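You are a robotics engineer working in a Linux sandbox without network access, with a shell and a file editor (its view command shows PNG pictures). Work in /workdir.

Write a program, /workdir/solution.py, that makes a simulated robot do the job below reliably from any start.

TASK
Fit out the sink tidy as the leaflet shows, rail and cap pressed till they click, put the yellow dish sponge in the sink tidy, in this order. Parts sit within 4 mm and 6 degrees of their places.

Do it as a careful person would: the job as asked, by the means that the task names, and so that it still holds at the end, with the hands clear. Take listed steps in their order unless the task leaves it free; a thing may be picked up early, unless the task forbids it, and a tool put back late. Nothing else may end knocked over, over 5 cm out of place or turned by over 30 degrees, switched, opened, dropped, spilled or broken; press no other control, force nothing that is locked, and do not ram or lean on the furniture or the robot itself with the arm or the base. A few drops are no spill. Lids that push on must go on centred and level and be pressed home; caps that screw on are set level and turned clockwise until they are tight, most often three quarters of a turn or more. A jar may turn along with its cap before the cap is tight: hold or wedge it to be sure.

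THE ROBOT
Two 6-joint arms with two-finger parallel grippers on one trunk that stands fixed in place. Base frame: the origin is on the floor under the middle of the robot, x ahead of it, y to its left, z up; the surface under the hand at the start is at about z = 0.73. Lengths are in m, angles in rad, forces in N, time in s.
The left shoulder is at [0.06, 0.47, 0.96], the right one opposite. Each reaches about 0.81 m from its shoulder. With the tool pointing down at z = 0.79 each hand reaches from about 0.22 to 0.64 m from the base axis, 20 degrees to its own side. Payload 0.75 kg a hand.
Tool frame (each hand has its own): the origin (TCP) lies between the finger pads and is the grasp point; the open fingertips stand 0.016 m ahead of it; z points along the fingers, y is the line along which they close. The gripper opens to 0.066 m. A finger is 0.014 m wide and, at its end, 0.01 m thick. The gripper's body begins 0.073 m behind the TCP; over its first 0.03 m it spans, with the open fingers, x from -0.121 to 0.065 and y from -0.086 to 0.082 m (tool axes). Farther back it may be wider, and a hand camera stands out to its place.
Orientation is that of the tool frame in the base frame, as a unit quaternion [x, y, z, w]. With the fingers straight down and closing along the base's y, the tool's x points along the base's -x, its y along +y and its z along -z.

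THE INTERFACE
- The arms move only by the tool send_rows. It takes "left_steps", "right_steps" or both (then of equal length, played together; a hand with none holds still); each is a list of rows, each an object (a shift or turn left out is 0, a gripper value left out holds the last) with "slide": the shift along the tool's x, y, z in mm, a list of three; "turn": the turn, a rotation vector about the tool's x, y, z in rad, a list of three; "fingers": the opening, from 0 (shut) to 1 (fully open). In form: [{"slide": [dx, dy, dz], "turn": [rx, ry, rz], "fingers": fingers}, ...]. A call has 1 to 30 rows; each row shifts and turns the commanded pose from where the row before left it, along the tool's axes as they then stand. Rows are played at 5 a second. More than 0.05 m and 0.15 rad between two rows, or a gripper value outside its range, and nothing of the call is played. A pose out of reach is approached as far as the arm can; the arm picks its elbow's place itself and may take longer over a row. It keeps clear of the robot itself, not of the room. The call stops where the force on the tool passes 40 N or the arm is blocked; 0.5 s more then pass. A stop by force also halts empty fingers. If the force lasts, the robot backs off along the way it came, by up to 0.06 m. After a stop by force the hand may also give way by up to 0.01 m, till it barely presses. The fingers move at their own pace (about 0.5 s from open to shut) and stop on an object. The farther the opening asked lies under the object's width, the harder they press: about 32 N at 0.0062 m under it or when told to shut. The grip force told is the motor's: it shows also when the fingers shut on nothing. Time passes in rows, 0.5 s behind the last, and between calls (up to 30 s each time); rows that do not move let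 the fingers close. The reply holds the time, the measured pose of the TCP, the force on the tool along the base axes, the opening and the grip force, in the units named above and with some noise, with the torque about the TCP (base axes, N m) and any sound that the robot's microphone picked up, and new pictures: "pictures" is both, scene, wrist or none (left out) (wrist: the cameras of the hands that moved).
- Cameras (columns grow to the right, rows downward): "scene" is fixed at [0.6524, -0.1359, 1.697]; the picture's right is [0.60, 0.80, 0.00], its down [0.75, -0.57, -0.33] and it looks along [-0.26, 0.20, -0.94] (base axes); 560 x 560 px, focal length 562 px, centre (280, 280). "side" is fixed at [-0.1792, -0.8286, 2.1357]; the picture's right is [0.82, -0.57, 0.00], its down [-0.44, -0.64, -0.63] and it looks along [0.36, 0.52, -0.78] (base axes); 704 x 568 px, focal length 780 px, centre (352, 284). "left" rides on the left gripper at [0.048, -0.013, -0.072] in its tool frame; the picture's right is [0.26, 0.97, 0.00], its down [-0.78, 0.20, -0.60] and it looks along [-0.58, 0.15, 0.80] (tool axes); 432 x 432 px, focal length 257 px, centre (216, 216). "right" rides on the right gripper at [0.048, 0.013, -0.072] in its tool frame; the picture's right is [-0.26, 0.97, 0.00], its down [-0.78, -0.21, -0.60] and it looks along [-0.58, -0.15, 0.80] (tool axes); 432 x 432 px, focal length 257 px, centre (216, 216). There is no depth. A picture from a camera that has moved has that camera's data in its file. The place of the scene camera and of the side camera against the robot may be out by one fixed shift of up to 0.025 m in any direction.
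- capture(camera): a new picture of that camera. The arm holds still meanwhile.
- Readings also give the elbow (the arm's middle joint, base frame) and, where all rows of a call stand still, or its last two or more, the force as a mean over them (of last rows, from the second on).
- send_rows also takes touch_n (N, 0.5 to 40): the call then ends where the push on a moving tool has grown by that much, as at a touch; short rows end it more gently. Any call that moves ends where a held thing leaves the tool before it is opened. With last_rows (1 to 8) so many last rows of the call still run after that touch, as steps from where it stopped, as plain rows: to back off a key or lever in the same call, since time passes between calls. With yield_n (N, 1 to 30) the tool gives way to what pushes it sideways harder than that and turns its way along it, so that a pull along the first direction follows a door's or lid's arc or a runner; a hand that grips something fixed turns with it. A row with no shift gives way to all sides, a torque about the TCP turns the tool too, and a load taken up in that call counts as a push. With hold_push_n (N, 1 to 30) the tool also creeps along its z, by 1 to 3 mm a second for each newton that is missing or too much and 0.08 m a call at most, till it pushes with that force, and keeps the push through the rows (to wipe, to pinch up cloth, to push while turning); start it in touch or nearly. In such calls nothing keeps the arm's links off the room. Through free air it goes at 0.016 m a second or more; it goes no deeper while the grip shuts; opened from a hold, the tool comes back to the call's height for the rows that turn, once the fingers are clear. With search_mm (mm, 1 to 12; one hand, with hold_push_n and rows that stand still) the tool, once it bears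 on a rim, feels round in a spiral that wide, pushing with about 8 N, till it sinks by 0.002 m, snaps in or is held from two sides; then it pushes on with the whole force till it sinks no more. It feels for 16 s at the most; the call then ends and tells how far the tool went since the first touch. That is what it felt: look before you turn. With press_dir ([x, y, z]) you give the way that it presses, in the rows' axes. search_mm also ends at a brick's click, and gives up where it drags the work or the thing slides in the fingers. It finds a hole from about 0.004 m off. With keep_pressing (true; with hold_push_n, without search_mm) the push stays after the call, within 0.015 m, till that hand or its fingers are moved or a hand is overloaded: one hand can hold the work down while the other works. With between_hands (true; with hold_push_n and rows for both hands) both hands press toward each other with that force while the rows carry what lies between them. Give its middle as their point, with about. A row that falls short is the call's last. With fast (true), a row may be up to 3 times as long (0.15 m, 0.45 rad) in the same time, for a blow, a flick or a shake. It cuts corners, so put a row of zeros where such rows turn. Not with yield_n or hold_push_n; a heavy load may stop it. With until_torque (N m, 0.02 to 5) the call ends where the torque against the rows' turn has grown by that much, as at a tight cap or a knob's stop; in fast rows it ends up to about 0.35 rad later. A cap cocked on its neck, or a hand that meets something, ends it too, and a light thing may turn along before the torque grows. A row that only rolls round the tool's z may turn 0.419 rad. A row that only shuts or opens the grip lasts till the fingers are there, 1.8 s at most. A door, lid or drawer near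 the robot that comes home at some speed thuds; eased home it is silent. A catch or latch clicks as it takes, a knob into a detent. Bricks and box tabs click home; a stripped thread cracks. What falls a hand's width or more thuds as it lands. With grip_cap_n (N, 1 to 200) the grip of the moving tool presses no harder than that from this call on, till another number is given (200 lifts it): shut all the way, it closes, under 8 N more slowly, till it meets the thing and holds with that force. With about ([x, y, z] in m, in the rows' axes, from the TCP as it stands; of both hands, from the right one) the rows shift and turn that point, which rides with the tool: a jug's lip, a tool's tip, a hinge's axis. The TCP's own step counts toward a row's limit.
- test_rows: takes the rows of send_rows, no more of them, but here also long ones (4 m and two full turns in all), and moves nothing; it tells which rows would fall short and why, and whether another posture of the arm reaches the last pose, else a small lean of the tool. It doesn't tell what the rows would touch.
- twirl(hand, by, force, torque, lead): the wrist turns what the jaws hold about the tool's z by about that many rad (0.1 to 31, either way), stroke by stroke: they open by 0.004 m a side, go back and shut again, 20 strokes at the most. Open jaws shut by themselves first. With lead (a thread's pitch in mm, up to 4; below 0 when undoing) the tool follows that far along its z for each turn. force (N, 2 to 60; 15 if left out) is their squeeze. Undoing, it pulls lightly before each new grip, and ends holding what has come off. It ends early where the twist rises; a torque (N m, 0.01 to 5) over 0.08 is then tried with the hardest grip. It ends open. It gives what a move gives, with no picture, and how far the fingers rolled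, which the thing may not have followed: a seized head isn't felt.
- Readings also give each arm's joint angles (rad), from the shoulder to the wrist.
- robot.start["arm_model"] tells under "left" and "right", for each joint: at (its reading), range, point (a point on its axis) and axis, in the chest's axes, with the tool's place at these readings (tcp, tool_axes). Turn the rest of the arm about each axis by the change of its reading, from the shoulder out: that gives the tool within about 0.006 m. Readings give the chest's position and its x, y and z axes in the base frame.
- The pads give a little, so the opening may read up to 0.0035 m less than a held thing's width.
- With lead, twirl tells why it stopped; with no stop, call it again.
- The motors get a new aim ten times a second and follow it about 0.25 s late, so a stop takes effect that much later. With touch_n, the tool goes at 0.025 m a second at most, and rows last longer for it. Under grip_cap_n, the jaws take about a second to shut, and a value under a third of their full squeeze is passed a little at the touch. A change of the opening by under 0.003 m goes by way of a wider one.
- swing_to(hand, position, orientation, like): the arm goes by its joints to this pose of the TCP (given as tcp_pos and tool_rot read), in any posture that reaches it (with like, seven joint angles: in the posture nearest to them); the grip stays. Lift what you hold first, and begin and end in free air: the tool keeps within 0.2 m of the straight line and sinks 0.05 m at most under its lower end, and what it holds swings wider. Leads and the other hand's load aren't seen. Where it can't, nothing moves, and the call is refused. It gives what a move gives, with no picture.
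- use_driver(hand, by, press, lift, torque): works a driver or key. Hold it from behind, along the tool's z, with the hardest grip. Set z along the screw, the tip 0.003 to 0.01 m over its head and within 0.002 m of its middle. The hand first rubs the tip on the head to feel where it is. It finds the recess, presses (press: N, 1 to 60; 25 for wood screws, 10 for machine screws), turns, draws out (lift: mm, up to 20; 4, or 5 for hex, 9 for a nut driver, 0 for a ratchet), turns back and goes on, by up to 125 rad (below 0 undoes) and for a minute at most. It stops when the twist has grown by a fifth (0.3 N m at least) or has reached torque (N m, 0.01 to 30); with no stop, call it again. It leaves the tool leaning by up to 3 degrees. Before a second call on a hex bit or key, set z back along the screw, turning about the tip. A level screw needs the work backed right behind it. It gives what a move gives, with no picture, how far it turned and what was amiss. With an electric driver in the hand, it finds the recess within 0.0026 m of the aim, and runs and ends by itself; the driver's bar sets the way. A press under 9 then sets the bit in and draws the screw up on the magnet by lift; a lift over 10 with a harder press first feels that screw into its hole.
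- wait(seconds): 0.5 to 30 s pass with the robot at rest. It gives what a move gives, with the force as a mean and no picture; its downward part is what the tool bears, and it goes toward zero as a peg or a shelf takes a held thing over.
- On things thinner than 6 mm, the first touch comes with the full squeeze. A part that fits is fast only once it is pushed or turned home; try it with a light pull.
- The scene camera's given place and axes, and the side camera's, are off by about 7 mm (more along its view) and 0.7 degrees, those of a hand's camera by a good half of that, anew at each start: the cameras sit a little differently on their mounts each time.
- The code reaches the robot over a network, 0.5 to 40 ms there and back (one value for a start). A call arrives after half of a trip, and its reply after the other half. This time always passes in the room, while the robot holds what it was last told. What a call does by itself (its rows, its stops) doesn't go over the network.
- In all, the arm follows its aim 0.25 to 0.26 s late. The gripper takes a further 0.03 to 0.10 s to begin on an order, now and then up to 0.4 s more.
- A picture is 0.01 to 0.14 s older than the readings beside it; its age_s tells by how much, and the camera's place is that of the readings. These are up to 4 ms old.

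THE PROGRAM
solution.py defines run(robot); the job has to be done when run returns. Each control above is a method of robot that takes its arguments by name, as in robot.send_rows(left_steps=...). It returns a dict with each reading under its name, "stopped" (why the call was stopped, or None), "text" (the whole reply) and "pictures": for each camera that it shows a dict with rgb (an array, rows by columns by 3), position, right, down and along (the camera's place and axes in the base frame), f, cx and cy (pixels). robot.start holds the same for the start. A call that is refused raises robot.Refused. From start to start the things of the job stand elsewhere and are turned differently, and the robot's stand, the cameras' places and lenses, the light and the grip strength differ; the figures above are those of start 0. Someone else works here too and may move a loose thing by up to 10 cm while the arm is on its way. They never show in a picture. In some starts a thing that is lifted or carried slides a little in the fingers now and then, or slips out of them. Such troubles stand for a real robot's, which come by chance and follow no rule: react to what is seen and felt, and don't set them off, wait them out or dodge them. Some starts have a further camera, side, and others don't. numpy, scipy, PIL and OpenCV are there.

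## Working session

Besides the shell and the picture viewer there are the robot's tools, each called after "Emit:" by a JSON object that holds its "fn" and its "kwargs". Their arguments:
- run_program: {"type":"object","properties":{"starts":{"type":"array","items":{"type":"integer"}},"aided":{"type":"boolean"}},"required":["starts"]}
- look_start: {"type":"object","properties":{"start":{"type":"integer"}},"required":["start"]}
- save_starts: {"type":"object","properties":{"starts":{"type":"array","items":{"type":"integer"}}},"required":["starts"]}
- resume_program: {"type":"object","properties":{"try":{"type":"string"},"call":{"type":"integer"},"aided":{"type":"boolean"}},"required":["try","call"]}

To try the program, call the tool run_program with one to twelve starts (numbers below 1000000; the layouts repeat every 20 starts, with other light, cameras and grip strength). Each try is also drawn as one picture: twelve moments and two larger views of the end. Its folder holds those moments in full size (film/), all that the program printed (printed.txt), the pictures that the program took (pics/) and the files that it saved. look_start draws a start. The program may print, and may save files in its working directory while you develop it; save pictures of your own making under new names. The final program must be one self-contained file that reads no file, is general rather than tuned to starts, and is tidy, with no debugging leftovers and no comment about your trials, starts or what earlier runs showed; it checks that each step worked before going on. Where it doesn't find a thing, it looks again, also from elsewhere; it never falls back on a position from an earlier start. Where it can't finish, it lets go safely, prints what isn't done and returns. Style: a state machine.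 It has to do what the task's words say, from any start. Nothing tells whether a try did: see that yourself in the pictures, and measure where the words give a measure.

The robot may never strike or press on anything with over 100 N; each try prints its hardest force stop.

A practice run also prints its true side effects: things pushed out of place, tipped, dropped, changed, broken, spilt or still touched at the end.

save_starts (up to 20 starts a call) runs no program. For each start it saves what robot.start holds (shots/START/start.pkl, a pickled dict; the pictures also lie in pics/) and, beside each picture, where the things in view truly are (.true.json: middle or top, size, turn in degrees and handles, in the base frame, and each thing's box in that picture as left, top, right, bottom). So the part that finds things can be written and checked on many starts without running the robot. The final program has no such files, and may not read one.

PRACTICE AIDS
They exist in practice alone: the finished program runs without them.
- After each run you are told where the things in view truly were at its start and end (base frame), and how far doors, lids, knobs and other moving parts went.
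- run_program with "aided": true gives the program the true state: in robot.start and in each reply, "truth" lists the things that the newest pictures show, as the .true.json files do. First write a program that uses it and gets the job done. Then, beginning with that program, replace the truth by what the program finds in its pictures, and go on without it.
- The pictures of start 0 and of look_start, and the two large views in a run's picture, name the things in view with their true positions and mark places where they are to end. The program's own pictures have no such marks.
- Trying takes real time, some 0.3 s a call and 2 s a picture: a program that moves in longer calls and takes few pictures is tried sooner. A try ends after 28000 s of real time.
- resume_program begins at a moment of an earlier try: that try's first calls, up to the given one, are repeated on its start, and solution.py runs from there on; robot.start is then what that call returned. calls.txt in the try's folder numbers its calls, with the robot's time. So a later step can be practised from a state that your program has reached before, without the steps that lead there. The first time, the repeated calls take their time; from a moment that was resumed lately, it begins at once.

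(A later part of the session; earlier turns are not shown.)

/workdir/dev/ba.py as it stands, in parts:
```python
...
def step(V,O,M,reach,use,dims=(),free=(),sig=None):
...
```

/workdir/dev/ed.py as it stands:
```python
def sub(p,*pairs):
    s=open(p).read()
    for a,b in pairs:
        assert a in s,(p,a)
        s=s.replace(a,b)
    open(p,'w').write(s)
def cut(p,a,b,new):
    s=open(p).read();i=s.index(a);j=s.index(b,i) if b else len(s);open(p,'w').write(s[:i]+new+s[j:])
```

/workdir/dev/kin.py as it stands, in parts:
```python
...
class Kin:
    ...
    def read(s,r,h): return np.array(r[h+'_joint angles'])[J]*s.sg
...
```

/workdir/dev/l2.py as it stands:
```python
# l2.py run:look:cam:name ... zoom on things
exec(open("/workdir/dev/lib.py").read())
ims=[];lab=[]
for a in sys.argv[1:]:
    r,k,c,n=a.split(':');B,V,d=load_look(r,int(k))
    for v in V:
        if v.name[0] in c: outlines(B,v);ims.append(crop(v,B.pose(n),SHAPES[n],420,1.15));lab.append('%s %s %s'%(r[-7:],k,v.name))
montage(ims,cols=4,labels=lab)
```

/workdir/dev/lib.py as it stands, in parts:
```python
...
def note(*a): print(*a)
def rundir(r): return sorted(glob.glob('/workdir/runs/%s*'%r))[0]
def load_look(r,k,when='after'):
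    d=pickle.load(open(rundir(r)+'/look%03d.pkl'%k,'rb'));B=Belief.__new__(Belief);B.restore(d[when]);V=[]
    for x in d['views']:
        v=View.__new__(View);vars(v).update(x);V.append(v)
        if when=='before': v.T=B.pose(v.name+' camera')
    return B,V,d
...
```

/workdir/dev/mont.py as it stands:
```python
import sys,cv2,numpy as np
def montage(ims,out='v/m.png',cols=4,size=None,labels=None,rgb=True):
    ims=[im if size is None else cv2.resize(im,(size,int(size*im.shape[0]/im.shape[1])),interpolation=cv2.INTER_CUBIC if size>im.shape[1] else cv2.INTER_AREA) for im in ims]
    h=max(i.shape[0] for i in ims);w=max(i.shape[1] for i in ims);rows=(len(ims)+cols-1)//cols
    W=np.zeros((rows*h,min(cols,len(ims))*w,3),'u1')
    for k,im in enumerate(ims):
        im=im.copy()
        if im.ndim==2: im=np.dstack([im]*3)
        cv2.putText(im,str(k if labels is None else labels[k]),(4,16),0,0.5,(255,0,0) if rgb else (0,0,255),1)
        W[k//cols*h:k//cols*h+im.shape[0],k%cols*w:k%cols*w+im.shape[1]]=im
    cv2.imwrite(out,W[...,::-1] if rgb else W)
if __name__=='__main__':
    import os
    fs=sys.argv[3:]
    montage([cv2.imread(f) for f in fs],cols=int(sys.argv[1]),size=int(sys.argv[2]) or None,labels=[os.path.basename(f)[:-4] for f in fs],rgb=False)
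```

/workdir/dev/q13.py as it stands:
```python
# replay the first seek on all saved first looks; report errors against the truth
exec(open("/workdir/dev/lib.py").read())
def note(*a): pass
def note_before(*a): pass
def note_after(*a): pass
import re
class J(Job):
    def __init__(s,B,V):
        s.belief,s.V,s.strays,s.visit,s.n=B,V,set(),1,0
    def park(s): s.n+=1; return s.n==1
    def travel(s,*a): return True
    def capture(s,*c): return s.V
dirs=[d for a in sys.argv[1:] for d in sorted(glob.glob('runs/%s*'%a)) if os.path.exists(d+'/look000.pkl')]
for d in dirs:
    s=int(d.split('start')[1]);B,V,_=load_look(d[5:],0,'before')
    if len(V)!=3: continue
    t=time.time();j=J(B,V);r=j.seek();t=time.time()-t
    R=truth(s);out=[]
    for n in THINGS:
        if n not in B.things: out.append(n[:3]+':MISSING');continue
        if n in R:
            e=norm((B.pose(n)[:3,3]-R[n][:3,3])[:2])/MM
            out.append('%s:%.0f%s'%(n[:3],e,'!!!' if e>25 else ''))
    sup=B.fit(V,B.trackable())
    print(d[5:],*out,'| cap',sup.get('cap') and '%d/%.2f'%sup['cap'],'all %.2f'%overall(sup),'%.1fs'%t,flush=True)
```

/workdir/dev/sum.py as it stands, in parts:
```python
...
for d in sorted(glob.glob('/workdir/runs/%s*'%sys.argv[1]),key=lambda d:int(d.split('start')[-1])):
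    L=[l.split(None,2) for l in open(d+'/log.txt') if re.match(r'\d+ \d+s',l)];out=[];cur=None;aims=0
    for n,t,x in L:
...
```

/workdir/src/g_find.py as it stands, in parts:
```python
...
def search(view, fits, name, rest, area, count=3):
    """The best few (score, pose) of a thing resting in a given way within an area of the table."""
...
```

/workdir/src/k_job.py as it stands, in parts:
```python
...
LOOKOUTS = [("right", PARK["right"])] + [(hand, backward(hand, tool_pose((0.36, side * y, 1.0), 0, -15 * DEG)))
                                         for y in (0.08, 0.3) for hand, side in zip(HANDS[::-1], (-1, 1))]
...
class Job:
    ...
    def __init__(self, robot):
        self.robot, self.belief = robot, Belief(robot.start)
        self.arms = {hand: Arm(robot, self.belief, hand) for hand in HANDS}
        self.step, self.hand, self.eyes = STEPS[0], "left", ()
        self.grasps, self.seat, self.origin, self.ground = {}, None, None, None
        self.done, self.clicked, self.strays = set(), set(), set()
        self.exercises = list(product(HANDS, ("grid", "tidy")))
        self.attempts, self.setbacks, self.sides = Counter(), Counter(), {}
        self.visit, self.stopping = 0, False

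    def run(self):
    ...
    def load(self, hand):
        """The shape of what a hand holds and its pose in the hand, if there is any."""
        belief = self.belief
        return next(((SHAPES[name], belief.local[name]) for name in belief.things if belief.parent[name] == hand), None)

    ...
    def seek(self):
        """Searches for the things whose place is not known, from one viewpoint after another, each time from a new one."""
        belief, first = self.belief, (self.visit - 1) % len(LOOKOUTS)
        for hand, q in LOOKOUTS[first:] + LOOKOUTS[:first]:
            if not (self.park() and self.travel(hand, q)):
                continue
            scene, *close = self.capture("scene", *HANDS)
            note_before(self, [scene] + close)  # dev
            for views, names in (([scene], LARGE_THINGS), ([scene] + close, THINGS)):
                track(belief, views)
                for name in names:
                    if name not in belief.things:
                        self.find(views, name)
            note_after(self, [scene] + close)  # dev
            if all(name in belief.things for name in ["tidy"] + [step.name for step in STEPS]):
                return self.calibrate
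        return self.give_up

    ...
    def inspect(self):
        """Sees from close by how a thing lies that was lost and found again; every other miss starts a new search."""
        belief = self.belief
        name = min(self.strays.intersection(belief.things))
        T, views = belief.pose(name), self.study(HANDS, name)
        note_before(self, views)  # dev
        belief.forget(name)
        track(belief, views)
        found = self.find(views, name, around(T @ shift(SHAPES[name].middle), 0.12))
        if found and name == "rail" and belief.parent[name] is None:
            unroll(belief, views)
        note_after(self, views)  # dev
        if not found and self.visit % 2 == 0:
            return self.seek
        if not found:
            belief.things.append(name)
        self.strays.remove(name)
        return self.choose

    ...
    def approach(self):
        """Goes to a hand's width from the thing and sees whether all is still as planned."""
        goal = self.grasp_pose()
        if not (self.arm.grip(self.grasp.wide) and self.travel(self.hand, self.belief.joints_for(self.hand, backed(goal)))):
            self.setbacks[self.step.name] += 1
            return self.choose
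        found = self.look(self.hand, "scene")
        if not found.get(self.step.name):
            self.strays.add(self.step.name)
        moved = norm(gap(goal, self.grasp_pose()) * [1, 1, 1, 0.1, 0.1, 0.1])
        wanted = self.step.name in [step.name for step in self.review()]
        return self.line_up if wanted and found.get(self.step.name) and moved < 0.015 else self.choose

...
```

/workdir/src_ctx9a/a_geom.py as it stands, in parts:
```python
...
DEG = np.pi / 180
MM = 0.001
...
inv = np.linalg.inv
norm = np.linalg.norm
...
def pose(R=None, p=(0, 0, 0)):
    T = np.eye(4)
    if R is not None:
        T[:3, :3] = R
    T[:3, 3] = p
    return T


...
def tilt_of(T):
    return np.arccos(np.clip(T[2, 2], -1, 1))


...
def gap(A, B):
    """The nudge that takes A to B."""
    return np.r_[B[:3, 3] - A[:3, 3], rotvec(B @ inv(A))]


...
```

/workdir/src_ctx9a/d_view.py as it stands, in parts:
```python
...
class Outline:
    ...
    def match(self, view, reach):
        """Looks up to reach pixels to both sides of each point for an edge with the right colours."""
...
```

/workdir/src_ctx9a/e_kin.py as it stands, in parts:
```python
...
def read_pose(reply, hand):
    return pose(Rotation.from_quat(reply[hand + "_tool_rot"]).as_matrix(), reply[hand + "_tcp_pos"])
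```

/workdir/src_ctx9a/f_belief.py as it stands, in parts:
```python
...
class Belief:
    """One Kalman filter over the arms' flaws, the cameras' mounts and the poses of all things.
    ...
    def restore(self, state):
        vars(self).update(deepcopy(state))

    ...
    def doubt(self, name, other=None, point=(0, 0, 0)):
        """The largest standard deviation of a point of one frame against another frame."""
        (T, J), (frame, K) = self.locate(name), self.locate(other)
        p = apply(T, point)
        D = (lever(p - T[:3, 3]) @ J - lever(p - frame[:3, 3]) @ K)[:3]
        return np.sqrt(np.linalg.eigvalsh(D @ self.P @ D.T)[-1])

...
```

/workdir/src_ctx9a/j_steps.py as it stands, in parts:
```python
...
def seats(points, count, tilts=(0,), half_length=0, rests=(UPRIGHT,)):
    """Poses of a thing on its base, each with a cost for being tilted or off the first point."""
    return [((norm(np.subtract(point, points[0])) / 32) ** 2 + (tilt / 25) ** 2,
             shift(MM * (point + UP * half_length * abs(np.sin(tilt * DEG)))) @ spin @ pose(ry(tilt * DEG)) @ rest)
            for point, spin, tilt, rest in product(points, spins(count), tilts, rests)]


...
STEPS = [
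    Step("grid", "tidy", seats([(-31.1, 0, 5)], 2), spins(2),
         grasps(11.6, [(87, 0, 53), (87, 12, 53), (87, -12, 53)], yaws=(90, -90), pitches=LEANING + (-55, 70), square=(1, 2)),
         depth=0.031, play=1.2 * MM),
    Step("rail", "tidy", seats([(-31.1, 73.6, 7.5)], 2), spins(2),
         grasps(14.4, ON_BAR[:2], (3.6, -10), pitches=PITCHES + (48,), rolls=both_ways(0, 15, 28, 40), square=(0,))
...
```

```bash
cd /workdir && python3 - <<'E'
exec(open('dev/ed.py').read())
sub('src/k_job.py',('''        """Searches for the things whose place is not known, from one viewpoint after another, each time from a new one."""
        belief, first = self.belief, (self.visit - 1) % len(LOOKOUTS)
''','''        """Searches for the things whose place is not known, from one viewpoint after another."""
        belief, first = self.belief, self.misses // 2 % len(LOOKOUTS)
'''),('''; every other miss starts a new search."""''','''; two misses in a row start a new search."""'''),
('''        if not found and self.visit % 2 == 0:
            return self.seek
''','''        self.misses = 0 if found else self.misses + 1
        if not found and self.misses % 2 == 0:
            return self.seek
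'''),('''        self.visit, self.stopping = 0, False
''','''        self.visit, self.misses, self.stopping = 0, 0, False
'''),('''        if not found.get(self.step.name):
            self.strays.add(self.step.name)
        moved =''','''        if not found.get(self.step.name):
            self.strays.add(self.step.name)
            self.setbacks[self.step.name] += 1
        moved ='''))
E
sed -i 's/s.belief,s.V,s.strays,s.visit,s.n=B,V,set(),1,0/s.belief,s.V,s.strays,s.misses,s.n=B,V,set(),0,0/' dev/q13.py
./py dev/q13.py 026_start68; for s in 63 64 65 66 71; do echo == $s; ./lg 026_start$s 0 999 'support|look#|arrive|refind|loose|  guess|STATE (aim|line_up|insert|judge|take|lift|check|release|press|centre|call_helper)|sink|aimed|seen|centre|press|width|before shut|TEXT|watch' | tr '\n' ';' | sed 's/STATE //g' | cut -c1-2600; echo; done
```

```text
026_start68 lea:9 tid:2 blo:3 rai:3 spo:2 bow:6 gri:2 bot:3 bru:2 cap:3 | cap 30/1.00 all 0.94 3.3s
== 63
0 survey grid left;5 seek grid left;9 calibrate grid left;32 choose grid left;37 direct grid 1.76 right;37 approach grid right;60 carry grid right;81 RESULT grid True [-0.8 -0.8 -0.1 0.1 0.0 0.2];81 choose grid right;86 direct rail 0.17 right;86 approach rail right;108 carry rail right;118   unroll 0.76 [-0.000 -0.000 -0.000];127   unroll 0.71 [0.000 -0.000 -0.000];134   unroll 0.68 [-0.000 0.000 0.000];140 RESULT rail True [-0.2 -0.3 0.4 -0.3 0.1 0.2];140 choose rail right;145 direct bottle 0.02 right;145 approach bottle right;164 carry bottle right;191 RESULT bottle True [-2.1 -1.0 0.7 1.2 -0.2 1.5];191 choose bottle right;196 direct cap 1.13 right;196 approach cap right;218 carry cap right;245 RESULT cap True [-0.2 -0.5 -0.4 0.1 -0.1 -0.5];245 choose cap right;250 direct bottle 0.01 right;250 approach bottle right;255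 choose bottle right;258 inspect bottle right;263 choose bottle right;268 direct bottle 0.01 right;268 approach bottle right;273 choose bottle right;276 inspect bottle right;281 choose bottle right;286 direct bottle 0.01 right;286 approach bottle right;314 RESULT bottle True [-1.1 -0.8 1.0 -0.2 -0.1 -0.9];314 choose bottle right;319 direct brush 0.08 right;319 approach brush right;341 carry brush right;341 tight route 9.01;359 RESULT brush True [0.5 -0.2 1.6 0.2 -0.3 0.5];359 choose brush right;364 direct sponge 2.11 left;364 approach sponge left;383 carry sponge left;383 tight route 9.97;401 RESULT sponge True [3.6 0.4 -17.1 16.2 16.2 4.2];401 choose sponge left;404 END real 781s;

== 64
0 survey grid left;5 seek grid left;9 calibrate grid left;32 choose grid left;37 direct grid 1.39 left;37 approach grid left;59 carry grid left;86 RESULT grid True [-0.6 0.3 1.0 0.3 0.1 -0.0];86 choose grid left;91 direct rail 0.93 right;91 approach rail right;110 carry rail right;120   unroll 0.74 [-0.000 0.000 0.000];132   unroll 0.69 [-0.000 0.000 -0.000];139   unroll 0.56 [0.000 0.000 0.000];145 RESULT rail True [0.2 0.4 0.4 -0.0 -0.1 0.2];145 choose rail right;150 direct bottle 0.02 right;150 approach bottle right;172 recover bottle right;172 SLIP bottle [0.366 -0.167 0.781];174 seek bottle right;179 calibrate bottle right;179 choose bottle right;181 inspect bottle right;186 choose bottle right;191 direct bottle 3.20 right;191 approach bottle right;217 carry bottle right;230 withdraw bottle right;260 RESULT bottle True [-0.9 0.2 0.9 0.2 -0.1 1.5];260 choose bottle right;265 direct cap 0.78 right;265 approach cap right;287 carry cap right;314 RESULT cap True [-0.0 0.1 -0.4 0.6 -0.4 0.7];314 choose cap right;319 direct brush 0.05 right;319 approach brush right;333 retreat brush right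;334 choose brush right;337   moved brush [27.6 42.4 0.0 -0.1 0.1 6.8];337 inspect brush right;342 choose brush right;347 direct brush 0.05 right;347 approach brush right;366 carry brush right;366 tight route 4.42;394 RESULT brush True [0.9 -0.3 0.9 0.2 -0.2 0.3];394 choose brush right;399 direct sponge 1.06 left;399 approach sponge left;421 carry sponge left;421 tight route 7.81;440 RESULT sponge True [0.4 2.3 1.1 3.6 0.9 0.2];440 choose sponge left;443 END real 761s;

== 65
0 survey grid left;5 seek grid left;9 calibrate grid left;32 choose grid left;37 direct grid 1.60 left;37 approach grid left;48   moved grid [7.5 -70.3 0.0 -0.0 0.0 -7.3];48 retreat grid left;49 choose grid left;54 direct grid 2.76 left;54 approach grid left;79 carry grid left;100 RESULT grid True [-0.1 0.2 0.2 -0.2 -0.1 0.2];100 choose grid left;105 direct rail 3.66 right;105 approach rail right;127 carry rail right;132 tight route 5.20;137   unroll 0.61 [0.000 0.000 -0.000];152   unroll 0.61 [0.000 -0.000 0.000];159   unroll 0.63 [-0.000 0.000 -0.000];160 tight route 6.35;165 RESULT rail True [-0.5 -0.7 0.2 -0.1 0.2 -0.0];165 choose rail right;170 direct bottle 0.40 right;170 approach bottle right;195 carry bottle right;216 RESULT bottle True [-0.2 0.3 0.7 -0.2 -0.1 -1.1];216 choose bottle right;221 direct cap 1.39 right;221 approach cap right;246 carry cap right;270 RESULT cap True [-0.2 -0.5 0.3 0.4 0.4 0.6];270 choose cap right;275 direct brush 0.13 right;275 approach brush right;300 carry brush right;300 tight route 6.97;321 RESULT brush True [-0.9 -0.6 0.3 -0.1 0.0 0.8];321 choose brush right;326 direct sponge 1.17 left;326 approach sponge left;345 carry sponge left;345 tight route 6.88;364 RESULT sponge True [-0.9 -0.3 1.0 2.8 1.8 2.4];364 choose sponge left;367 END real 667s;

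== 66
0 survey grid left;5 seek grid left;9 calibrate grid left;32 choose grid left;37 direct grid 1.99 right;37 approach grid right;56 carry grid right;88 RESULT grid True [0.4 -0.3 0.2 -0.0 -0.1 0.1];88 choose grid right;93 direct rail 0.30 right;93 approach rail right;115 carry rail right;125   unroll 0.53 [0.000 -0.000 -0.000];143   unroll 0.54 [0.000 -0.000 0.000];150   unroll 0.54 [0.000 0.000 -0.000];156 RESULT rail True [-0.1 1.7 0.2 0.4 0.2 0.1];156 choose rail right;161 direct bottle 0.01 right;161 approach bottle right;183 carry bottle right;208 RESULT bottle True [-0.4 0.4 1.0 -0.3 -0.2 -0.2];208 choose bottle right;213 direct cap 0.78 right;213 approach cap right;235 carry cap right;260 RESULT cap True [0.1 0.0 -0.1 -0.5 0.2 0.1];260 choose cap right;265 direct brush 0.02 right;265 approach brush right;287 carry brush right;287 tight route 4.32;315 RESULT brush True [0.2 -0.6 0.7 0.1 0.1 -0.5];315 choose brush right;320 direct bottle 0.54 right;320 approach bottle right;325 choose bottle right;330 direct sponge 1.91 left;330 approach sponge left;349 carry sponge left;349 tight route 11.26;368 RESULT sponge True [2.1 2.2 -17.6 11.8 18.8 -1.2];368 choose sponge left;371 END real 695s;

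== 71
0 survey grid left;5 seek grid left;9 calibrate grid left;32 choose grid left;37 direct grid 1.23 right;37 approach grid right;59 carry grid right;60 STOPPED stopped in row 13 (right hand): the held thing left the tool; the commanded pose is now the measured one;60 recover grid right;60 SLIP grid [0.402 -0.070 0.820];62 seek grid right;67 calibrate grid right;67 choose grid right;69 inspect grid right;74 choose grid right;79 direct grid 1.10 right;79 approach grid right;84 choose grid right;87 seek grid right;91 calibrate grid right;91 choose grid right;93 inspect grid right;98 choose grid right;103 direct grid 1.68 right;103 approach grid right;125 carry grid right;146 RESULT grid True [0.2 0.7 0.7 -0.4 0.1 -0.1];146 choose grid right;151 direct rail 0.02 right;151 approach rail right;173 carry rail right;184   unroll 0.65 [0.000 0.000 0.000];193   unroll 0.69 [-0.000 -0.000 0.000];200   unroll 0.61 [0.000 -0.000 0.000];206 RESULT rail True [0.2 0.6 -0.6 0.3 0.1 -0.1];206 choose rail right;211 direct bottle 0.23 right;211 approach bottle right;230 carry bottle right;259 RESULT bottle True [1.0 1.0 0.5 -0.2 -0.1 0.2];259 choose bottle right;264 direct cap 0.92 right;264 approach cap right;286 carry cap right;316 RESULT cap True [-0.0 -0.2 -0.2 -0.2 0.2 -0.7];316 choose cap right;321 direct bottle 0.02 left;321 approach bottle left;326 choose bottle left;332 direct brush 1.28 right;332 approach brush right;357 carry brush right;357 tight route 5.04;387 RESULT brush True [-0.4 0.4 1.9 0.1 0.6 0.0];387 choose brush right;392 direct sponge 3.39 left;392 approach sponge left;414 carry sponge left;415 tight route 4.34;438 RESULT sponge True [-2.6 2.9 -28.9 20.5 -12.4 -2.8];438 choose sponge left;442 END real 833s;
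```

```bash
cd /workdir && cat > dev/q14.py <<'E'
# misfit of a part over the looks of a run
exec(open("/workdir/dev/lib.py").read())
r,name,a,b=sys.argv[1],sys.argv[2],int(sys.argv[3]),int(sys.argv[4])
st=[s for s in STEPS if s.name==name][0]
for k in range(a,b+1):
    try: B,V,d=load_look(r,k)
    except FileNotFoundError: break
    if name not in B.things: continue
    L=inv(B.pose(st.base))@B.pose(name)
    print(k,d['step'],[v.name[0] for v in V],B.parent[name],(L[:3,3]-st.seats[0][1][:3,3])/MM,'tilt %.1f'%(tilt_of(L)/DEG),'doubt %.1f'%(B.doubt(name,st.base)/MM))
E
./py dev/q14.py 026_start66 bottle 30 56; ./py dev/q14.py 026_start71 bottle 40 56;  ./py dev/q14.py 026_start63 bottle 28 56; ./lg 026_start63 245 300 'arrive'
```

```text
30 bottle ['r', 's'] right [158.26 -24.45  46.7 ] tilt 0.4 doubt 0.5
31 bottle ['r', 's'] right [ 1.49 -0.36 43.78] tilt 0.6 doubt 0.1
32 bottle ['r'] right [ 1.26  0.45 33.89] tilt 0.2 doubt 0.2
33 bottle ['r'] right [2.16 0.91 1.43] tilt 0.2 doubt 0.2
34 bottle ['r'] right [-0.01 -0.48  2.62] tilt 0.3 doubt 0.2
35 bottle ['r', 's'] tidy [-0.38 -0.39  1.05] tilt 0.3 doubt 0.5
36 bottle ['s'] tidy [-0.11 -0.39  1.01] tilt 0.5 doubt 0.5
37 cap ['r', 's'] tidy [ 0.04 -0.5   0.94] tilt 0.6 doubt 0.4
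38 cap ['r', 's'] tidy [ 0.18 -0.58  0.93] tilt 0.6 doubt 0.4
39 cap ['r'] tidy [ 0.18 -0.58  0.93] tilt 0.6 doubt 0.4
40 cap ['r', 's'] tidy [ 0.3  -0.77  0.92] tilt 0.7 doubt 0.4
41 cap ['r', 's'] tidy [ 0.5  -0.21  1.08] tilt 0.4 doubt 0.2
42 cap ['r'] tidy [ 0.45 -0.16  1.1 ] tilt 0.3 doubt 0.2
43 cap ['r'] tidy [ 1.63 -0.84  1.02] tilt 0.3 doubt 0.2
44 cap ['r', 's'] tidy [ 2.4  -1.06  1.07] tilt 0.2 doubt 0.2
45 cap ['s'] tidy [ 2.29 -1.26  1.09] tilt 0.2 doubt 0.2
46 brush ['r', 's'] tidy [ 2.19 -1.47  1.1 ] tilt 0.2 doubt 0.2
47 brush ['r', 's'] tidy [ 2.12 -1.63  1.1 ] tilt 0.2 doubt 0.3
48 brush ['r'] tidy [ 2.12 -1.63  1.1 ] tilt 0.2 doubt 0.3
49 brush ['r', 's'] tidy [ 2.09 -1.84  1.11] tilt 0.2 doubt 0.3
50 brush ['r', 's'] tidy [ 1.94 -2.    0.95] tilt 0.2 doubt 0.2
51 brush ['r'] tidy [ 1.91 -1.97  0.84] tilt 0.2 doubt 0.2
52 brush ['r'] tidy [ 2.18 -2.14  0.72] tilt 0.1 doubt 0.2
53 brush ['r'] tidy [ 2.21 -2.12  0.65] tilt 0.1 doubt 0.2
54 brush ['r', 's'] tidy [ 2.2  -2.2   0.65] tilt 0.1 doubt 0.2
55 brush ['s'] tidy [ 2.17 -2.22  0.66] tilt 0.1 doubt 0.2
56 bottle ['r', 's'] tidy [ 2.43 -1.84  0.67] tilt 0.1 doubt 0.2
40 bottle ['r', 's'] None [-279.25 -127.71   -4.53] tilt 0.3 doubt 0.3
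41 bottle ['r'] None [-279.47 -127.48   -4.5 ] tilt 0.2 doubt 0.3
42 bottle ['r', 's'] right [-282.25 -129.1    47.2 ] tilt 0.8 doubt 0.3
43 bottle ['r', 's'] right [-3.08  1.86 33.87] tilt 1.3 doubt 0.2
44 bottle ['r'] right [ 0.09 -1.18 35.35] tilt 0.3 doubt 0.2
45 bottle ['r'] right [-0.83 -1.48  2.4 ] tilt 0.4 doubt 0.2
46 bottle ['r'] right [-1.1   1.43  0.75] tilt 0.1 doubt 0.2
47 bottle ['r'] right [ 0.37 -0.    2.66] tilt 0.2 doubt 0.2
48 bottle ['r', 's'] tidy [ 1.25 -0.69  0.51] tilt 0.2 doubt 0.6
49 bottle ['s'] tidy [ 1.55 -0.74  0.39] tilt 0.1 doubt 0.5
50 cap ['r', 's'] tidy [ 1.78 -0.86  0.37] tilt 0.1 doubt 0.5
51 cap ['r', 's'] tidy [ 1.92 -1.01  0.37] tilt 0.1 doubt 0.4
52 cap ['r'] tidy [ 1.92 -1.01  0.37] tilt 0.1 doubt 0.5
53 cap ['r', 's'] tidy [ 2.02 -1.16  0.36] tilt 0.2 doubt 0.4
54 cap ['r', 's'] tidy [ 1.97 -1.2   0.42] tilt 0.1 doubt 0.5
55 cap ['r'] tidy [ 3.19 -0.77  0.73] tilt 0.3 doubt 0.3
56 cap ['r'] tidy [ 3.55 -0.68  0.77] tilt 0.4 doubt 0.2
28 bottle ['r', 's'] right [186.54  -1.06  46.56] tilt 0.5 doubt 0.7
29 bottle ['r', 's'] right [-1.54  0.59 44.06] tilt 0.6 doubt 0.2
30 bottle ['r'] right [ 0.45  0.24 34.8 ] tilt 0.1 doubt 0.3
31 bottle ['r'] right [-0.77  2.46  2.2 ] tilt 0.9 doubt 0.4
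32 bottle ['r'] right [-0.43 -0.07  1.19] tilt 0.4 doubt 0.4
33 bottle ['r', 's'] tidy [ 0.88 -2.12  0.73] tilt 1.2 doubt 0.5
34 bottle ['s'] tidy [ 1.26 -2.37  0.82] tilt 1.1 doubt 0.5
35 cap ['r', 's'] tidy [ 3.53 -2.61  0.35] tilt 0.2 doubt 0.3
36 cap ['r', 's'] tidy [ 3.54 -2.73  0.39] tilt 0.1 doubt 0.3
37 cap ['r'] tidy [ 3.54 -2.73  0.39] tilt 0.1 doubt 0.3
38 cap ['r', 's'] tidy [ 3.56 -2.83  0.42] tilt 0.1 doubt 0.3
39 cap ['r', 's'] tidy [ 3.92 -2.74  0.41] tilt 0.1 doubt 0.3
40 cap ['r'] tidy [ 3.92 -2.73  0.43] tilt 0.1 doubt 0.3
41 cap ['r'] tidy [ 3.84 -2.67  0.46] tilt 0.1 doubt 0.3
42 cap ['r', 's'] tidy [ 3.59 -2.38  0.5 ] tilt 0.1 doubt 0.3
43 cap ['s'] tidy [ 3.67 -2.45  0.51] tilt 0.1 doubt 0.3
44 bottle ['r', 's'] tidy [ 3.3  -2.46  0.49] tilt 0.1 doubt 0.3
45 bottle ['s'] tidy [ 3.49 -2.51  0.49] tilt 0.1 doubt 0.3
46 bottle ['s', 'r'] tidy [ 3.83 -0.83  0.57] tilt 1.1 doubt 0.4
47 bottle ['s'] tidy [ 3.81 -1.23  0.62] tilt 0.9 doubt 0.4
48 bottle ['r', 's'] tidy [ 3.63 -1.55  0.57] tilt 0.6 doubt 0.3
49 bottle ['s'] tidy [ 3.73 -1.73  0.56] tilt 0.6 doubt 0.3
50 bottle ['s', 'r'] None [ 2.88 -3.45  1.1 ] tilt 0.0 doubt 0.5
51 bottle ['s'] None [ 2.98 -3.3   0.48] tilt 0.5 doubt 0.4
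52 bottle ['r', 's'] None [ 3.71 -2.61  0.67] tilt 0.2 doubt 0.3
53 bottle ['r', 's'] None [ 4.01 -2.28  0.84] tilt 0.1 doubt 0.2
54 bottle ['r'] None [ 4.21 -2.16  0.76] tilt 0.1 doubt 0.2
55 bottle ['r'] right [ 4.31 -2.85  0.57] tilt 0.1 doubt 0.2
56 bottle ['r'] right [ 0.36 -0.11  0.8 ] tilt 0.2 doubt 0.2
245   support tidy 230/83 block 107/100 rail 176/86 sponge 32/100 grid 58/92 bottle 47/70 brush 14/100 cap 41/100
245   look#42 right scene
245 RESULT cap True [-0.2 -0.5 -0.4 0.1 -0.1 -0.5]
245 STATE choose cap right
248   support tidy 84/83 block 55/100 rail 48/91 sponge 32/100 grid 40/90 bottle 27/81 brush 14/100 cap 19/100
248   look#43 scene
250 direct bottle 0.01 right
250 STATE approach bottle right
255   support tidy 365/83 block 82/100 rail 47/95 sponge 32/100 grid 92/72 bottle 113/45 brush 20/100 cap 56/94
255   support tidy 69/84 block 55/100 rail 47/93 sponge 32/100 grid 40/90 bottle 16/75 brush 14/100
255   support tidy 295/84 block 27/100 grid 50/64 bottle 94/43 brush 6/100 cap 56/94
255   loose hands 0.77 0.76
255   refind bottle 0 94 0.43
255   refind bottle 0.12 96 0.44
255   look#44 right scene
255 STATE choose bottle right
258   support tidy 84/83 block 55/100 rail 47/93 sponge 32/100 grid 40/90 bottle 28/85 brush 14/100 cap 19/100
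258   look#45 scene
258 STATE inspect bottle right
258 watch right 2.38
263   support tidy 220/68 block 126/100 rail 162/78 sponge 32/100 grid 90/86 brush 14/100 cap 39/24
263   support tidy 79/82 block 55/100 rail 46/91 sponge 32/100 grid 40/90 brush 14/100 cap 8/0
263   support tidy 141/64 block 71/100 rail 115/76 grid 50/84 cap 31/25
263   loose hands 0.74 0.75
263   refind cap 0 31 0.26
263   refind cap 0.12 30 0.23
263   guess bottle tidy None 0.90 [0.427 -0.226 0.788] 1.20 108 0.77
263   guess bottle None right 0.64 [0.426 -0.225 0.784] 0.24 110 0.55
263   guess bottle None right 0.58 [0.427 -0.226 0.788] 1.08 116 0.72
263   guess bottle None right 0.58 [0.428 -0.226 0.789] 1.21 118 0.78
263   guess bottle None right 0.58 [0.429 -0.227 0.791] 1.12 115 0.54
263   look#46 scene right
263 STATE choose bottle right
266   support tidy 84/84 block 55/100 rail 45/95 sponge 32/100 grid 40/90 brush 14/100 cap 20/100 bottle 28/78
266   look#47 scene
268 direct bottle 0.01 right
268 STATE approach bottle right
273   support tidy 362/81 block 83/100 rail 46/95 sponge 32/100 grid 88/75 brush 17/97 cap 63/93 bottle 111/40
273   support tidy 69/84 block 55/100 rail 44/95 sponge 32/100 grid 40/90 brush 14/100 bottle 18/77
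273   support tidy 298/82 block 28/100 grid 50/64 brush 3/66 cap 58/91 bottle 95/41
273   loose hands 0.75 0.75
273   refind bottle 0 95 0.41
273   refind bottle 0.12 98 0.39
273   look#48 right scene
273 STATE choose bottle right
276   support tidy 78/83 block 55/100 rail 45/95 sponge 32/100 grid 40/90 brush 14/100 cap 20/100 bottle 27/85
276   look#49 scene
276 STATE inspect bottle right
276 watch right 2.49
281   support tidy 256/56 block 134/82 rail 58/90 sponge 32/100 grid 78/87 brush 36/100 cap 67/73
281   support tidy 79/77 block 55/100 rail 46/93 sponge 32/100 grid 39/89 brush 14/100 cap 21/42
281   refind cap 0 21 0.43
281   refind cap 0.12 22 0.41
281   support tidy 174/54 block 79/74 rail 10/20 grid 40/85 brush 22/100 cap 46/80
281   loose hands 0.67 0.67
281   refind tidy 0 175 0.53
281   refind tidy 0.12 176 0.51
281   guess bottle None right 1.00 [0.428 -0.226 0.785] 0.37 93 0.71
281   guess bottle None right 0.94 [0.426 -0.225 0.788] 0.49 93 0.72
281   guess bottle None right 0.94 [0.426 -0.225 0.789] 0.18 97 0.75
281   guess bottle tidy None 0.90 [0.426 -0.225 0.788] 0.46 88 0.76
281   guess bottle None scene 0.80 [0.429 -0.226 0.785] 0.31 92 0.60
281   guess bottle None scene 0.74 [0.426 -0.225 0.788] 0.58 93 0.73
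281   guess bottle None scene 0.74 [0.426 -0.225 0.788] 0.54 93 0.73
281   guess bottle None scene 0.74 [0.426 -0.225 0.788] 0.49 90 0.73
281   look#50 scene right
281 STATE choose bottle right
284   support tidy 76/85 block 55/100 rail 49/91 sponge 32/100 grid 40/92 brush 14/100 cap 20/100 bottle 29/89
284   look#51 scene
286 direct bottle 0.01 right
286 STATE approach bottle right
291   support tidy 222/83 block 124/100 rail 192/84 sponge 32/100 grid 107/97 brush 14/100 cap 45/93 bottle 103/63
291   look#52 right scene
291 STATE line_up bottle right
300   support tidy 229/88 block 99/100 rail 196/84 sponge 32/100 grid 99/95 brush 14/100 cap 72/81 bottle 125/75
300   look#53 right scene
300 STATE take bottle right
```

```bash
cd /workdir && cat > dev/q15.py <<'E'
# bottle offset (base axes) at release, before the cap goes on, after the press and at the end
exec(open("/workdir/dev/lib.py").read())
import re
def st(r,k):
    d=pickle.load(open(r+'/look%03d.pkl'%k,'rb'));B=Belief.__new__(Belief);B.restore(d['after']);return B
S={s.name:s for s in STEPS}
def off(B,n): return gap(B.pose(S[n].base)@S[n].seats[0][1],B.pose(n))[:3]/MM
for r in [d for a in sys.argv[1:] for d in sorted(glob.glob('runs/%s*'%a))]:
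    L=open(r+'/log.txt').read().splitlines();state=None;rec={};last=None
    for l in L:
        m=re.search(r'STATE (\w+) (\w+) (\w+)',l)
        if m: state=m.groups()
        m=re.search(r'look#(\d+)',l)
        if m:
            k=last=int(m.group(1))
            if state[:2]==('judge','bottle') and 'aim' not in rec: rec['judge']=k
            if state[:2]==('check','bottle') and 'aim' not in rec: rec['check']=k
            if state[:2]==('aim','cap'): rec['aim']=k;hand=state[2]
            if state[:2]==('check','cap'): rec['after']=k
    if len(rec)<4: continue
    try:
        o={k:off(st(r,v),'bottle') for k,v in rec.items()};o['end']=off(st(r,last),'bottle');Z=st(r,rec['judge']);h=Z.parent['bottle']
        print(r[5:].replace('_start',':'),hand[0],*['%s(%4.1f %4.1f)'%(k[:2],*v[:2]) for k,v in o.items()],'| rel %.1f'%norm((o['aim']-o['judge'])[:2]),'tool',(Z.pose(h)[:3,:3].T@((o['aim']-o['judge'])*[1,1,0])).round(1),'z%.1f'%o['judge'][2],'| press (%4.1f %4.1f)'%tuple((o['after']-o['aim'])[:2]),'end %.1f'%norm(o['end'][:2]))
    except Exception as e: print(r,e)
E
./py dev/q15.py 021 022 023 026; cat dev/fin.py
```

```text
022:10 r ju(-0.5 -0.3) ch(-0.5  0.2) ai(-1.1 -1.4) af(-0.9 -1.7) en(-1.0 -0.9) | rel 1.2 tool [-1.  -0.6  0. ] z1.0 | press ( 0.2 -0.3) end 1.4
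022:14 r ju(-0.5  0.2) ch(-0.3  1.1) ai(-0.3 -0.6) af( 0.5  0.1) en( 1.0  1.4) | rel 0.9 tool [-0.7  0.2  0.4] z3.3 | press ( 0.8  0.7) end 1.7
022:17 r ju(-0.5  0.4) ch(-0.7  0.7) ai( 0.3  0.2) af( 0.3  0.5) en(-0.7  0.4) | rel 0.9 tool [-0.  -0.9 -0. ] z2.5 | press (-0.0  0.2) end 0.8
022:19 r ju( 0.5  1.1) ch( 0.0  0.5) ai(-0.6  0.9) af( 0.6  1.2) en(-0.1  0.7) | rel 1.1 tool [-0.  -1.1 -0. ] z1.4 | press ( 1.2  0.3) end 0.7
022:22 r ju(-1.0  0.3) ch(-1.8  0.3) ai(-2.8  0.6) af(-2.6  0.5) en(-2.8  0.1) | rel 1.8 tool [-0.1  1.8 -0. ] z0.9 | press ( 0.2 -0.0) end 2.8
022:25 r ju( 0.2  0.4) ch(-0.4 -0.4) ai(-0.7 -0.5) af(-0.6  1.3) en(-0.1  1.5) | rel 1.3 tool [ 1.   0.8 -0.4] z2.5 | press ( 0.2  1.8) end 1.5
022:29 r ju(-0.3  0.9) ch(-2.3  0.4) ai(-1.8  0.1) af(-1.6 -0.1) en(-1.8  0.6) | rel 1.8 tool [-0.4 -1.8 -0.1] z1.8 | press ( 0.2 -0.1) end 1.9
022:30 r ju( 0.1  0.7) ch( 0.1  1.4) ai(-0.2  1.9) af( 0.7  1.8) en(-0.8  2.0) | rel 1.3 tool [-1.3  0.   0. ] z2.5 | press ( 0.9 -0.2) end 2.2
022:31 r ju( 0.0 -1.0) ch( 0.2 -1.2) ai( 0.1 -1.8) af(-0.0 -2.0) en( 0.1 -2.1) | rel 0.8 tool [-0.8  0.1 -0. ] z0.2 | press (-0.2 -0.2) end 2.1
022:32 r ju( 0.5 -0.1) ch( 0.5  1.0) ai( 0.6  0.4) af( 0.6  0.3) en(-1.2 -0.8) | rel 0.5 tool [ 0.5  0.  -0. ] z1.1 | press (-0.0 -0.0) end 1.5
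022:33 r ju( 0.5 -0.0) ch( 0.4  0.3) ai( 0.5  0.0) af( 1.0 -0.6) en( 0.1 -0.1) | rel 0.1 tool [0.1 0.  0. ] z1.8 | press ( 0.5 -0.7) end 0.1
023:40 r ju(-1.0  0.6) ch(-0.9 -0.0) ai(-1.0  0.4) af(-1.0  1.7) en(-1.3  2.0) | rel 0.2 tool [-0.1 -0.  -0.2] z3.0 | press (-0.0  1.3) end 2.4
023:41 r ju( 0.8  0.5) ch( 0.5  0.6) ai( 0.6  0.2) af( 0.7 -0.2) en( 0.4  0.5) | rel 0.4 tool [-0.3 -0.3  0.1] z1.0 | press ( 0.1 -0.4) end 0.7
023:42 r ju( 0.4 -0.5) ch( 0.4 -0.2) ai(-0.5 -0.4) af(-0.6 -0.4) en(-0.0  0.2) | rel 0.9 tool [ 0.   0.9 -0. ] z0.3 | press (-0.1  0.1) end 0.2
023:43 r ju(-0.7 -0.6) ch( 0.8 -2.4) ai( 1.0 -3.3) af( 0.9 -3.5) en( 1.2  0.1) | rel 3.2 tool [ 2.3 -0.7  2.2] z1.0 | press (-0.1 -0.1) end 1.2
023:44 r ju( 0.1  0.6) ch(-0.6 -0.3) ai(-0.4 -0.9) af(-0.5 -1.2) en(-1.0 -1.0) | rel 1.6 tool [1.1 0.4 1. ] z1.6 | press (-0.2 -0.3) end 1.4
023:45 r ju(-0.0  1.0) ch(-0.2  0.4) ai(-1.0  0.0) af(-0.7  0.2) en( 0.1  1.0) | rel 1.4 tool [ 1.1  0.8 -0.4] z2.4 | press ( 0.3  0.2) end 1.0
023:46 r ju( 0.2  0.8) ch( 0.6  1.2) ai( 0.6  1.7) af( 0.6  1.6) en( 1.1  1.6) | rel 0.9 tool [-0.3 -0.3  0.8] z3.7 | press ( 0.0 -0.1) end 1.9
023:47 r ju( 0.5 -0.0) ch( 0.3 -0.3) ai( 0.3  0.1) af( 3.0  0.8) en( 2.3  1.2) | rel 0.2 tool [-0.1  0.1  0. ] z0.7 | press ( 2.7  0.8) end 2.6
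023:48 r ju( 0.2  0.1) ch( 0.1  0.5) ai(-0.0  0.2) af(-0.2 -0.0) en(-0.3 -0.2) | rel 0.3 tool [-0.1  0.2  0. ] z1.9 | press (-0.2 -0.2) end 0.4
023:49 r ju(-0.8  0.5) ch(-1.2  0.5) ai(-1.9  0.6) af(-1.5  1.1) en(-1.4  0.7) | rel 1.1 tool [ 0.1 -1.1  0.1] z0.0 | press ( 0.3  0.5) end 1.5
023:51 r ju(-0.1  0.5) ch( 0.1  0.2) ai(-1.1 -0.0) af(-1.0  0.1) en(-0.7 -0.2) | rel 1.2 tool [-0.5 -1.1  0. ] z0.1 | press ( 0.1  0.1) end 0.7
023:53 r ju( 0.4  0.9) ch(-0.5 -1.6) ai(-0.0 -2.5) af( 0.4 -2.0) en( 0.1 -2.2) | rel 3.4 tool [2.5 0.4 2.3] z1.7 | press ( 0.4  0.5) end 2.2
026:60 r ju(-0.1  0.5) ch(-0.4 -0.9) ai(-1.5  0.1) af(-1.6  0.0) en(-1.1  0.8) | rel 1.5 tool [ 0.3  1.4 -0.1] z1.2 | press (-0.1 -0.1) end 1.4
026:61 r ju( 0.2  0.8) ch( 0.5 -0.0) ai( 0.0  0.3) af( 0.1  0.5) en( 0.7  1.1) | rel 0.6 tool [ 0.5  0.2 -0.1] z3.1 | press ( 0.1  0.2) end 1.3
026:62 r ju( 0.2 -0.2) ch(-0.1 -0.0) ai(-0.3 -1.5) af(-0.2 -1.1) en(-0.0 -0.7) | rel 1.4 tool [-1.3 -0.4 -0. ] z0.7 | press ( 0.0  0.4) end 0.7
026:63 r ju(-0.1  0.4) ch(-2.1 -1.0) ai(-2.6 -4.0) af(-2.2 -3.7) en(-1.2 -0.2) | rel 5.1 tool [-4.4 -2.6  0. ] z1.2 | press ( 0.3  0.3) end 1.2
026:64 r ju( 0.0 -0.4) ch(-0.9  0.2) ai(-1.9  0.0) af(-1.9  0.2) en(-2.7  0.8) | rel 2.0 tool [ 1.  -1.5  0.8] z1.9 | press (-0.0  0.1) end 2.8
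026:65 r ju(-0.1  0.7) ch(-0.2  0.3) ai( 0.3  0.7) af( 0.0  0.4) en(-0.1  1.3) | rel 0.4 tool [-0.2 -0.3  0.1] z2.0 | press (-0.3 -0.3) end 1.3
026:66 r ju(-0.5 -0.0) ch(-0.4  0.4) ai(-0.1 -0.5) af(-1.0 -2.4) en(-2.0 -1.4) | rel 0.6 tool [-0.5  0.3  0. ] z2.6 | press (-0.8 -2.0) end 2.4
026:67 r ju(-0.5  0.4) ch(-0.5  1.4) ai( 0.3  1.5) af( 0.1  1.5) en(-1.3  1.1) | rel 1.3 tool [-1.1 -0.8 -0. ] z2.7 | press (-0.1 -0.0) end 1.7
026:69 r ju(-0.6  0.4) ch(-0.6  0.2) ai(-0.5 -0.7) af(-0.9 -0.5) en(-1.5  1.0) | rel 1.0 tool [-1.  -0.2 -0.3] z1.2 | press (-0.3  0.2) end 1.8
026:70 r ju( 0.8  0.6) ch( 1.0  1.4) ai( 0.5 -0.2) af( 0.9 -0.7) en( 0.1 -0.0) | rel 0.9 tool [-0.9 -0.2  0. ] z0.3 | press ( 0.4 -0.5) end 0.1
026:71 r ju( 0.1  0.4) ch( 1.0  1.0) ai( 1.5  2.9) af( 1.6  3.1) en( 1.2  2.3) | rel 2.9 tool [-2.8 -0.7  0. ] z2.7 | press ( 0.0  0.2) end 2.6
# fin.py run : final true offsets in tidy frame (aided runs)
import sys,pickle,glob,numpy as np
np.set_printoptions(precision=1,suppress=True)
S={'drain grid':(-31.1,0),'cloth rail':(-31.1,73.6),'soap bottle':(94.5,31.2),'pot brush':(94.5,-31.2)}
for r in sys.argv[1:]:
  for d in sorted(glob.glob('/workdir/runs/%s*'%r),key=lambda d:int(d.split('start')[-1])):
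    T={}
    for k,kw,rep in pickle.load(open(d+'/calls.pkl','rb')):
        tr=rep.get('truth')
        if tr:
            for t in (tr['things'] if isinstance(tr,dict) and 'things' in tr else tr):
                if 'centre' in t: T[t['name']]=t
    if not T: continue
    t=T['sink tidy'];a=np.radians(t['yaw']);R=np.array([[np.cos(a),-np.sin(a)],[np.sin(a),np.cos(a)]])
    o=np.array(t['centre'][:2])-R@[0,.008]
    print(d.split('start')[-1],t['yaw'],*['%s %s'%(n.split()[1],R.T@(np.array(T[n]['centre'][:2])-o)*1e3-s) for n,s in S.items()])
print(T['sink tidy'],T['pot brush'])
```

```bash
cd /workdir && cat > dev/q16.py <<'E'
# calls around the release of a part
exec(open("/workdir/dev/lib.py").read())
import re
for a in sys.argv[2:]:
    r=rundir(a);C=pickle.load(open(r+'/calls.pkl','rb'))
    for l in open(r+'/log.txt'):
        m=re.match(r'(\d+) \S+ STATE release %s (\w+)'%sys.argv[1],l)
        if m: n,h=int(m.group(1)),m.group(2);break
    print(a,h);T0=read_pose(C[n-1][2],h)
    for i in range(n-7,n+3):
        k,kw,rep=C[i]
        if k=='capture': continue
        T=read_pose(rep,h);rows=kw.get(h+'_steps',[])
        print('  ',i+1,k[:4],len(rows),[round(x['fingers']*66,1) for x in rows if 'fingers' in x],'pos',gap(T0,T)[:3]/MM,'rot',gap(T0,T)[3:]/DEG,'w %.1f'%(rep[h+'_width']/MM),'F',np.array(rep.get(h+'_mean force',rep[h+'_wrist_force'])),rep.get('heard',''))
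    print('   tool z',T0[:3,2],'y',T0[:3,1])
E
./py dev/q16.py bottle 026_start63 026_start71 023_start43 023_start53 026_start65; ./py dev/l2.py 026_start63:32:r:bottle 026_start63:33:sr:bottle 026_start63:35:r:bottle 026_start63:44:r:bottle 026_start71:47:r:bottle 026_start71:48:sr:bottle
```

```text
026_start63 rightTraceback (most recent call last):
  File "/workdir/dev/q16.py", line 9, in <module>
    print(a,h);T0=read_pose(C[n-1][2],h)
                  ~~~~~~~~~^^^^^^^^^^^^^
  File "/workdir/src/e_kin.py", line 47, in read_pose
    return pose(Rotation.from_quat(reply[hand + "_tool_rot"]).as_matrix(), reply[hand + "_tcp_pos"])
                                   ~~~~~^^^^^^^^^^^^^^^^^^^^
KeyError: 'right_tool_rot'
```

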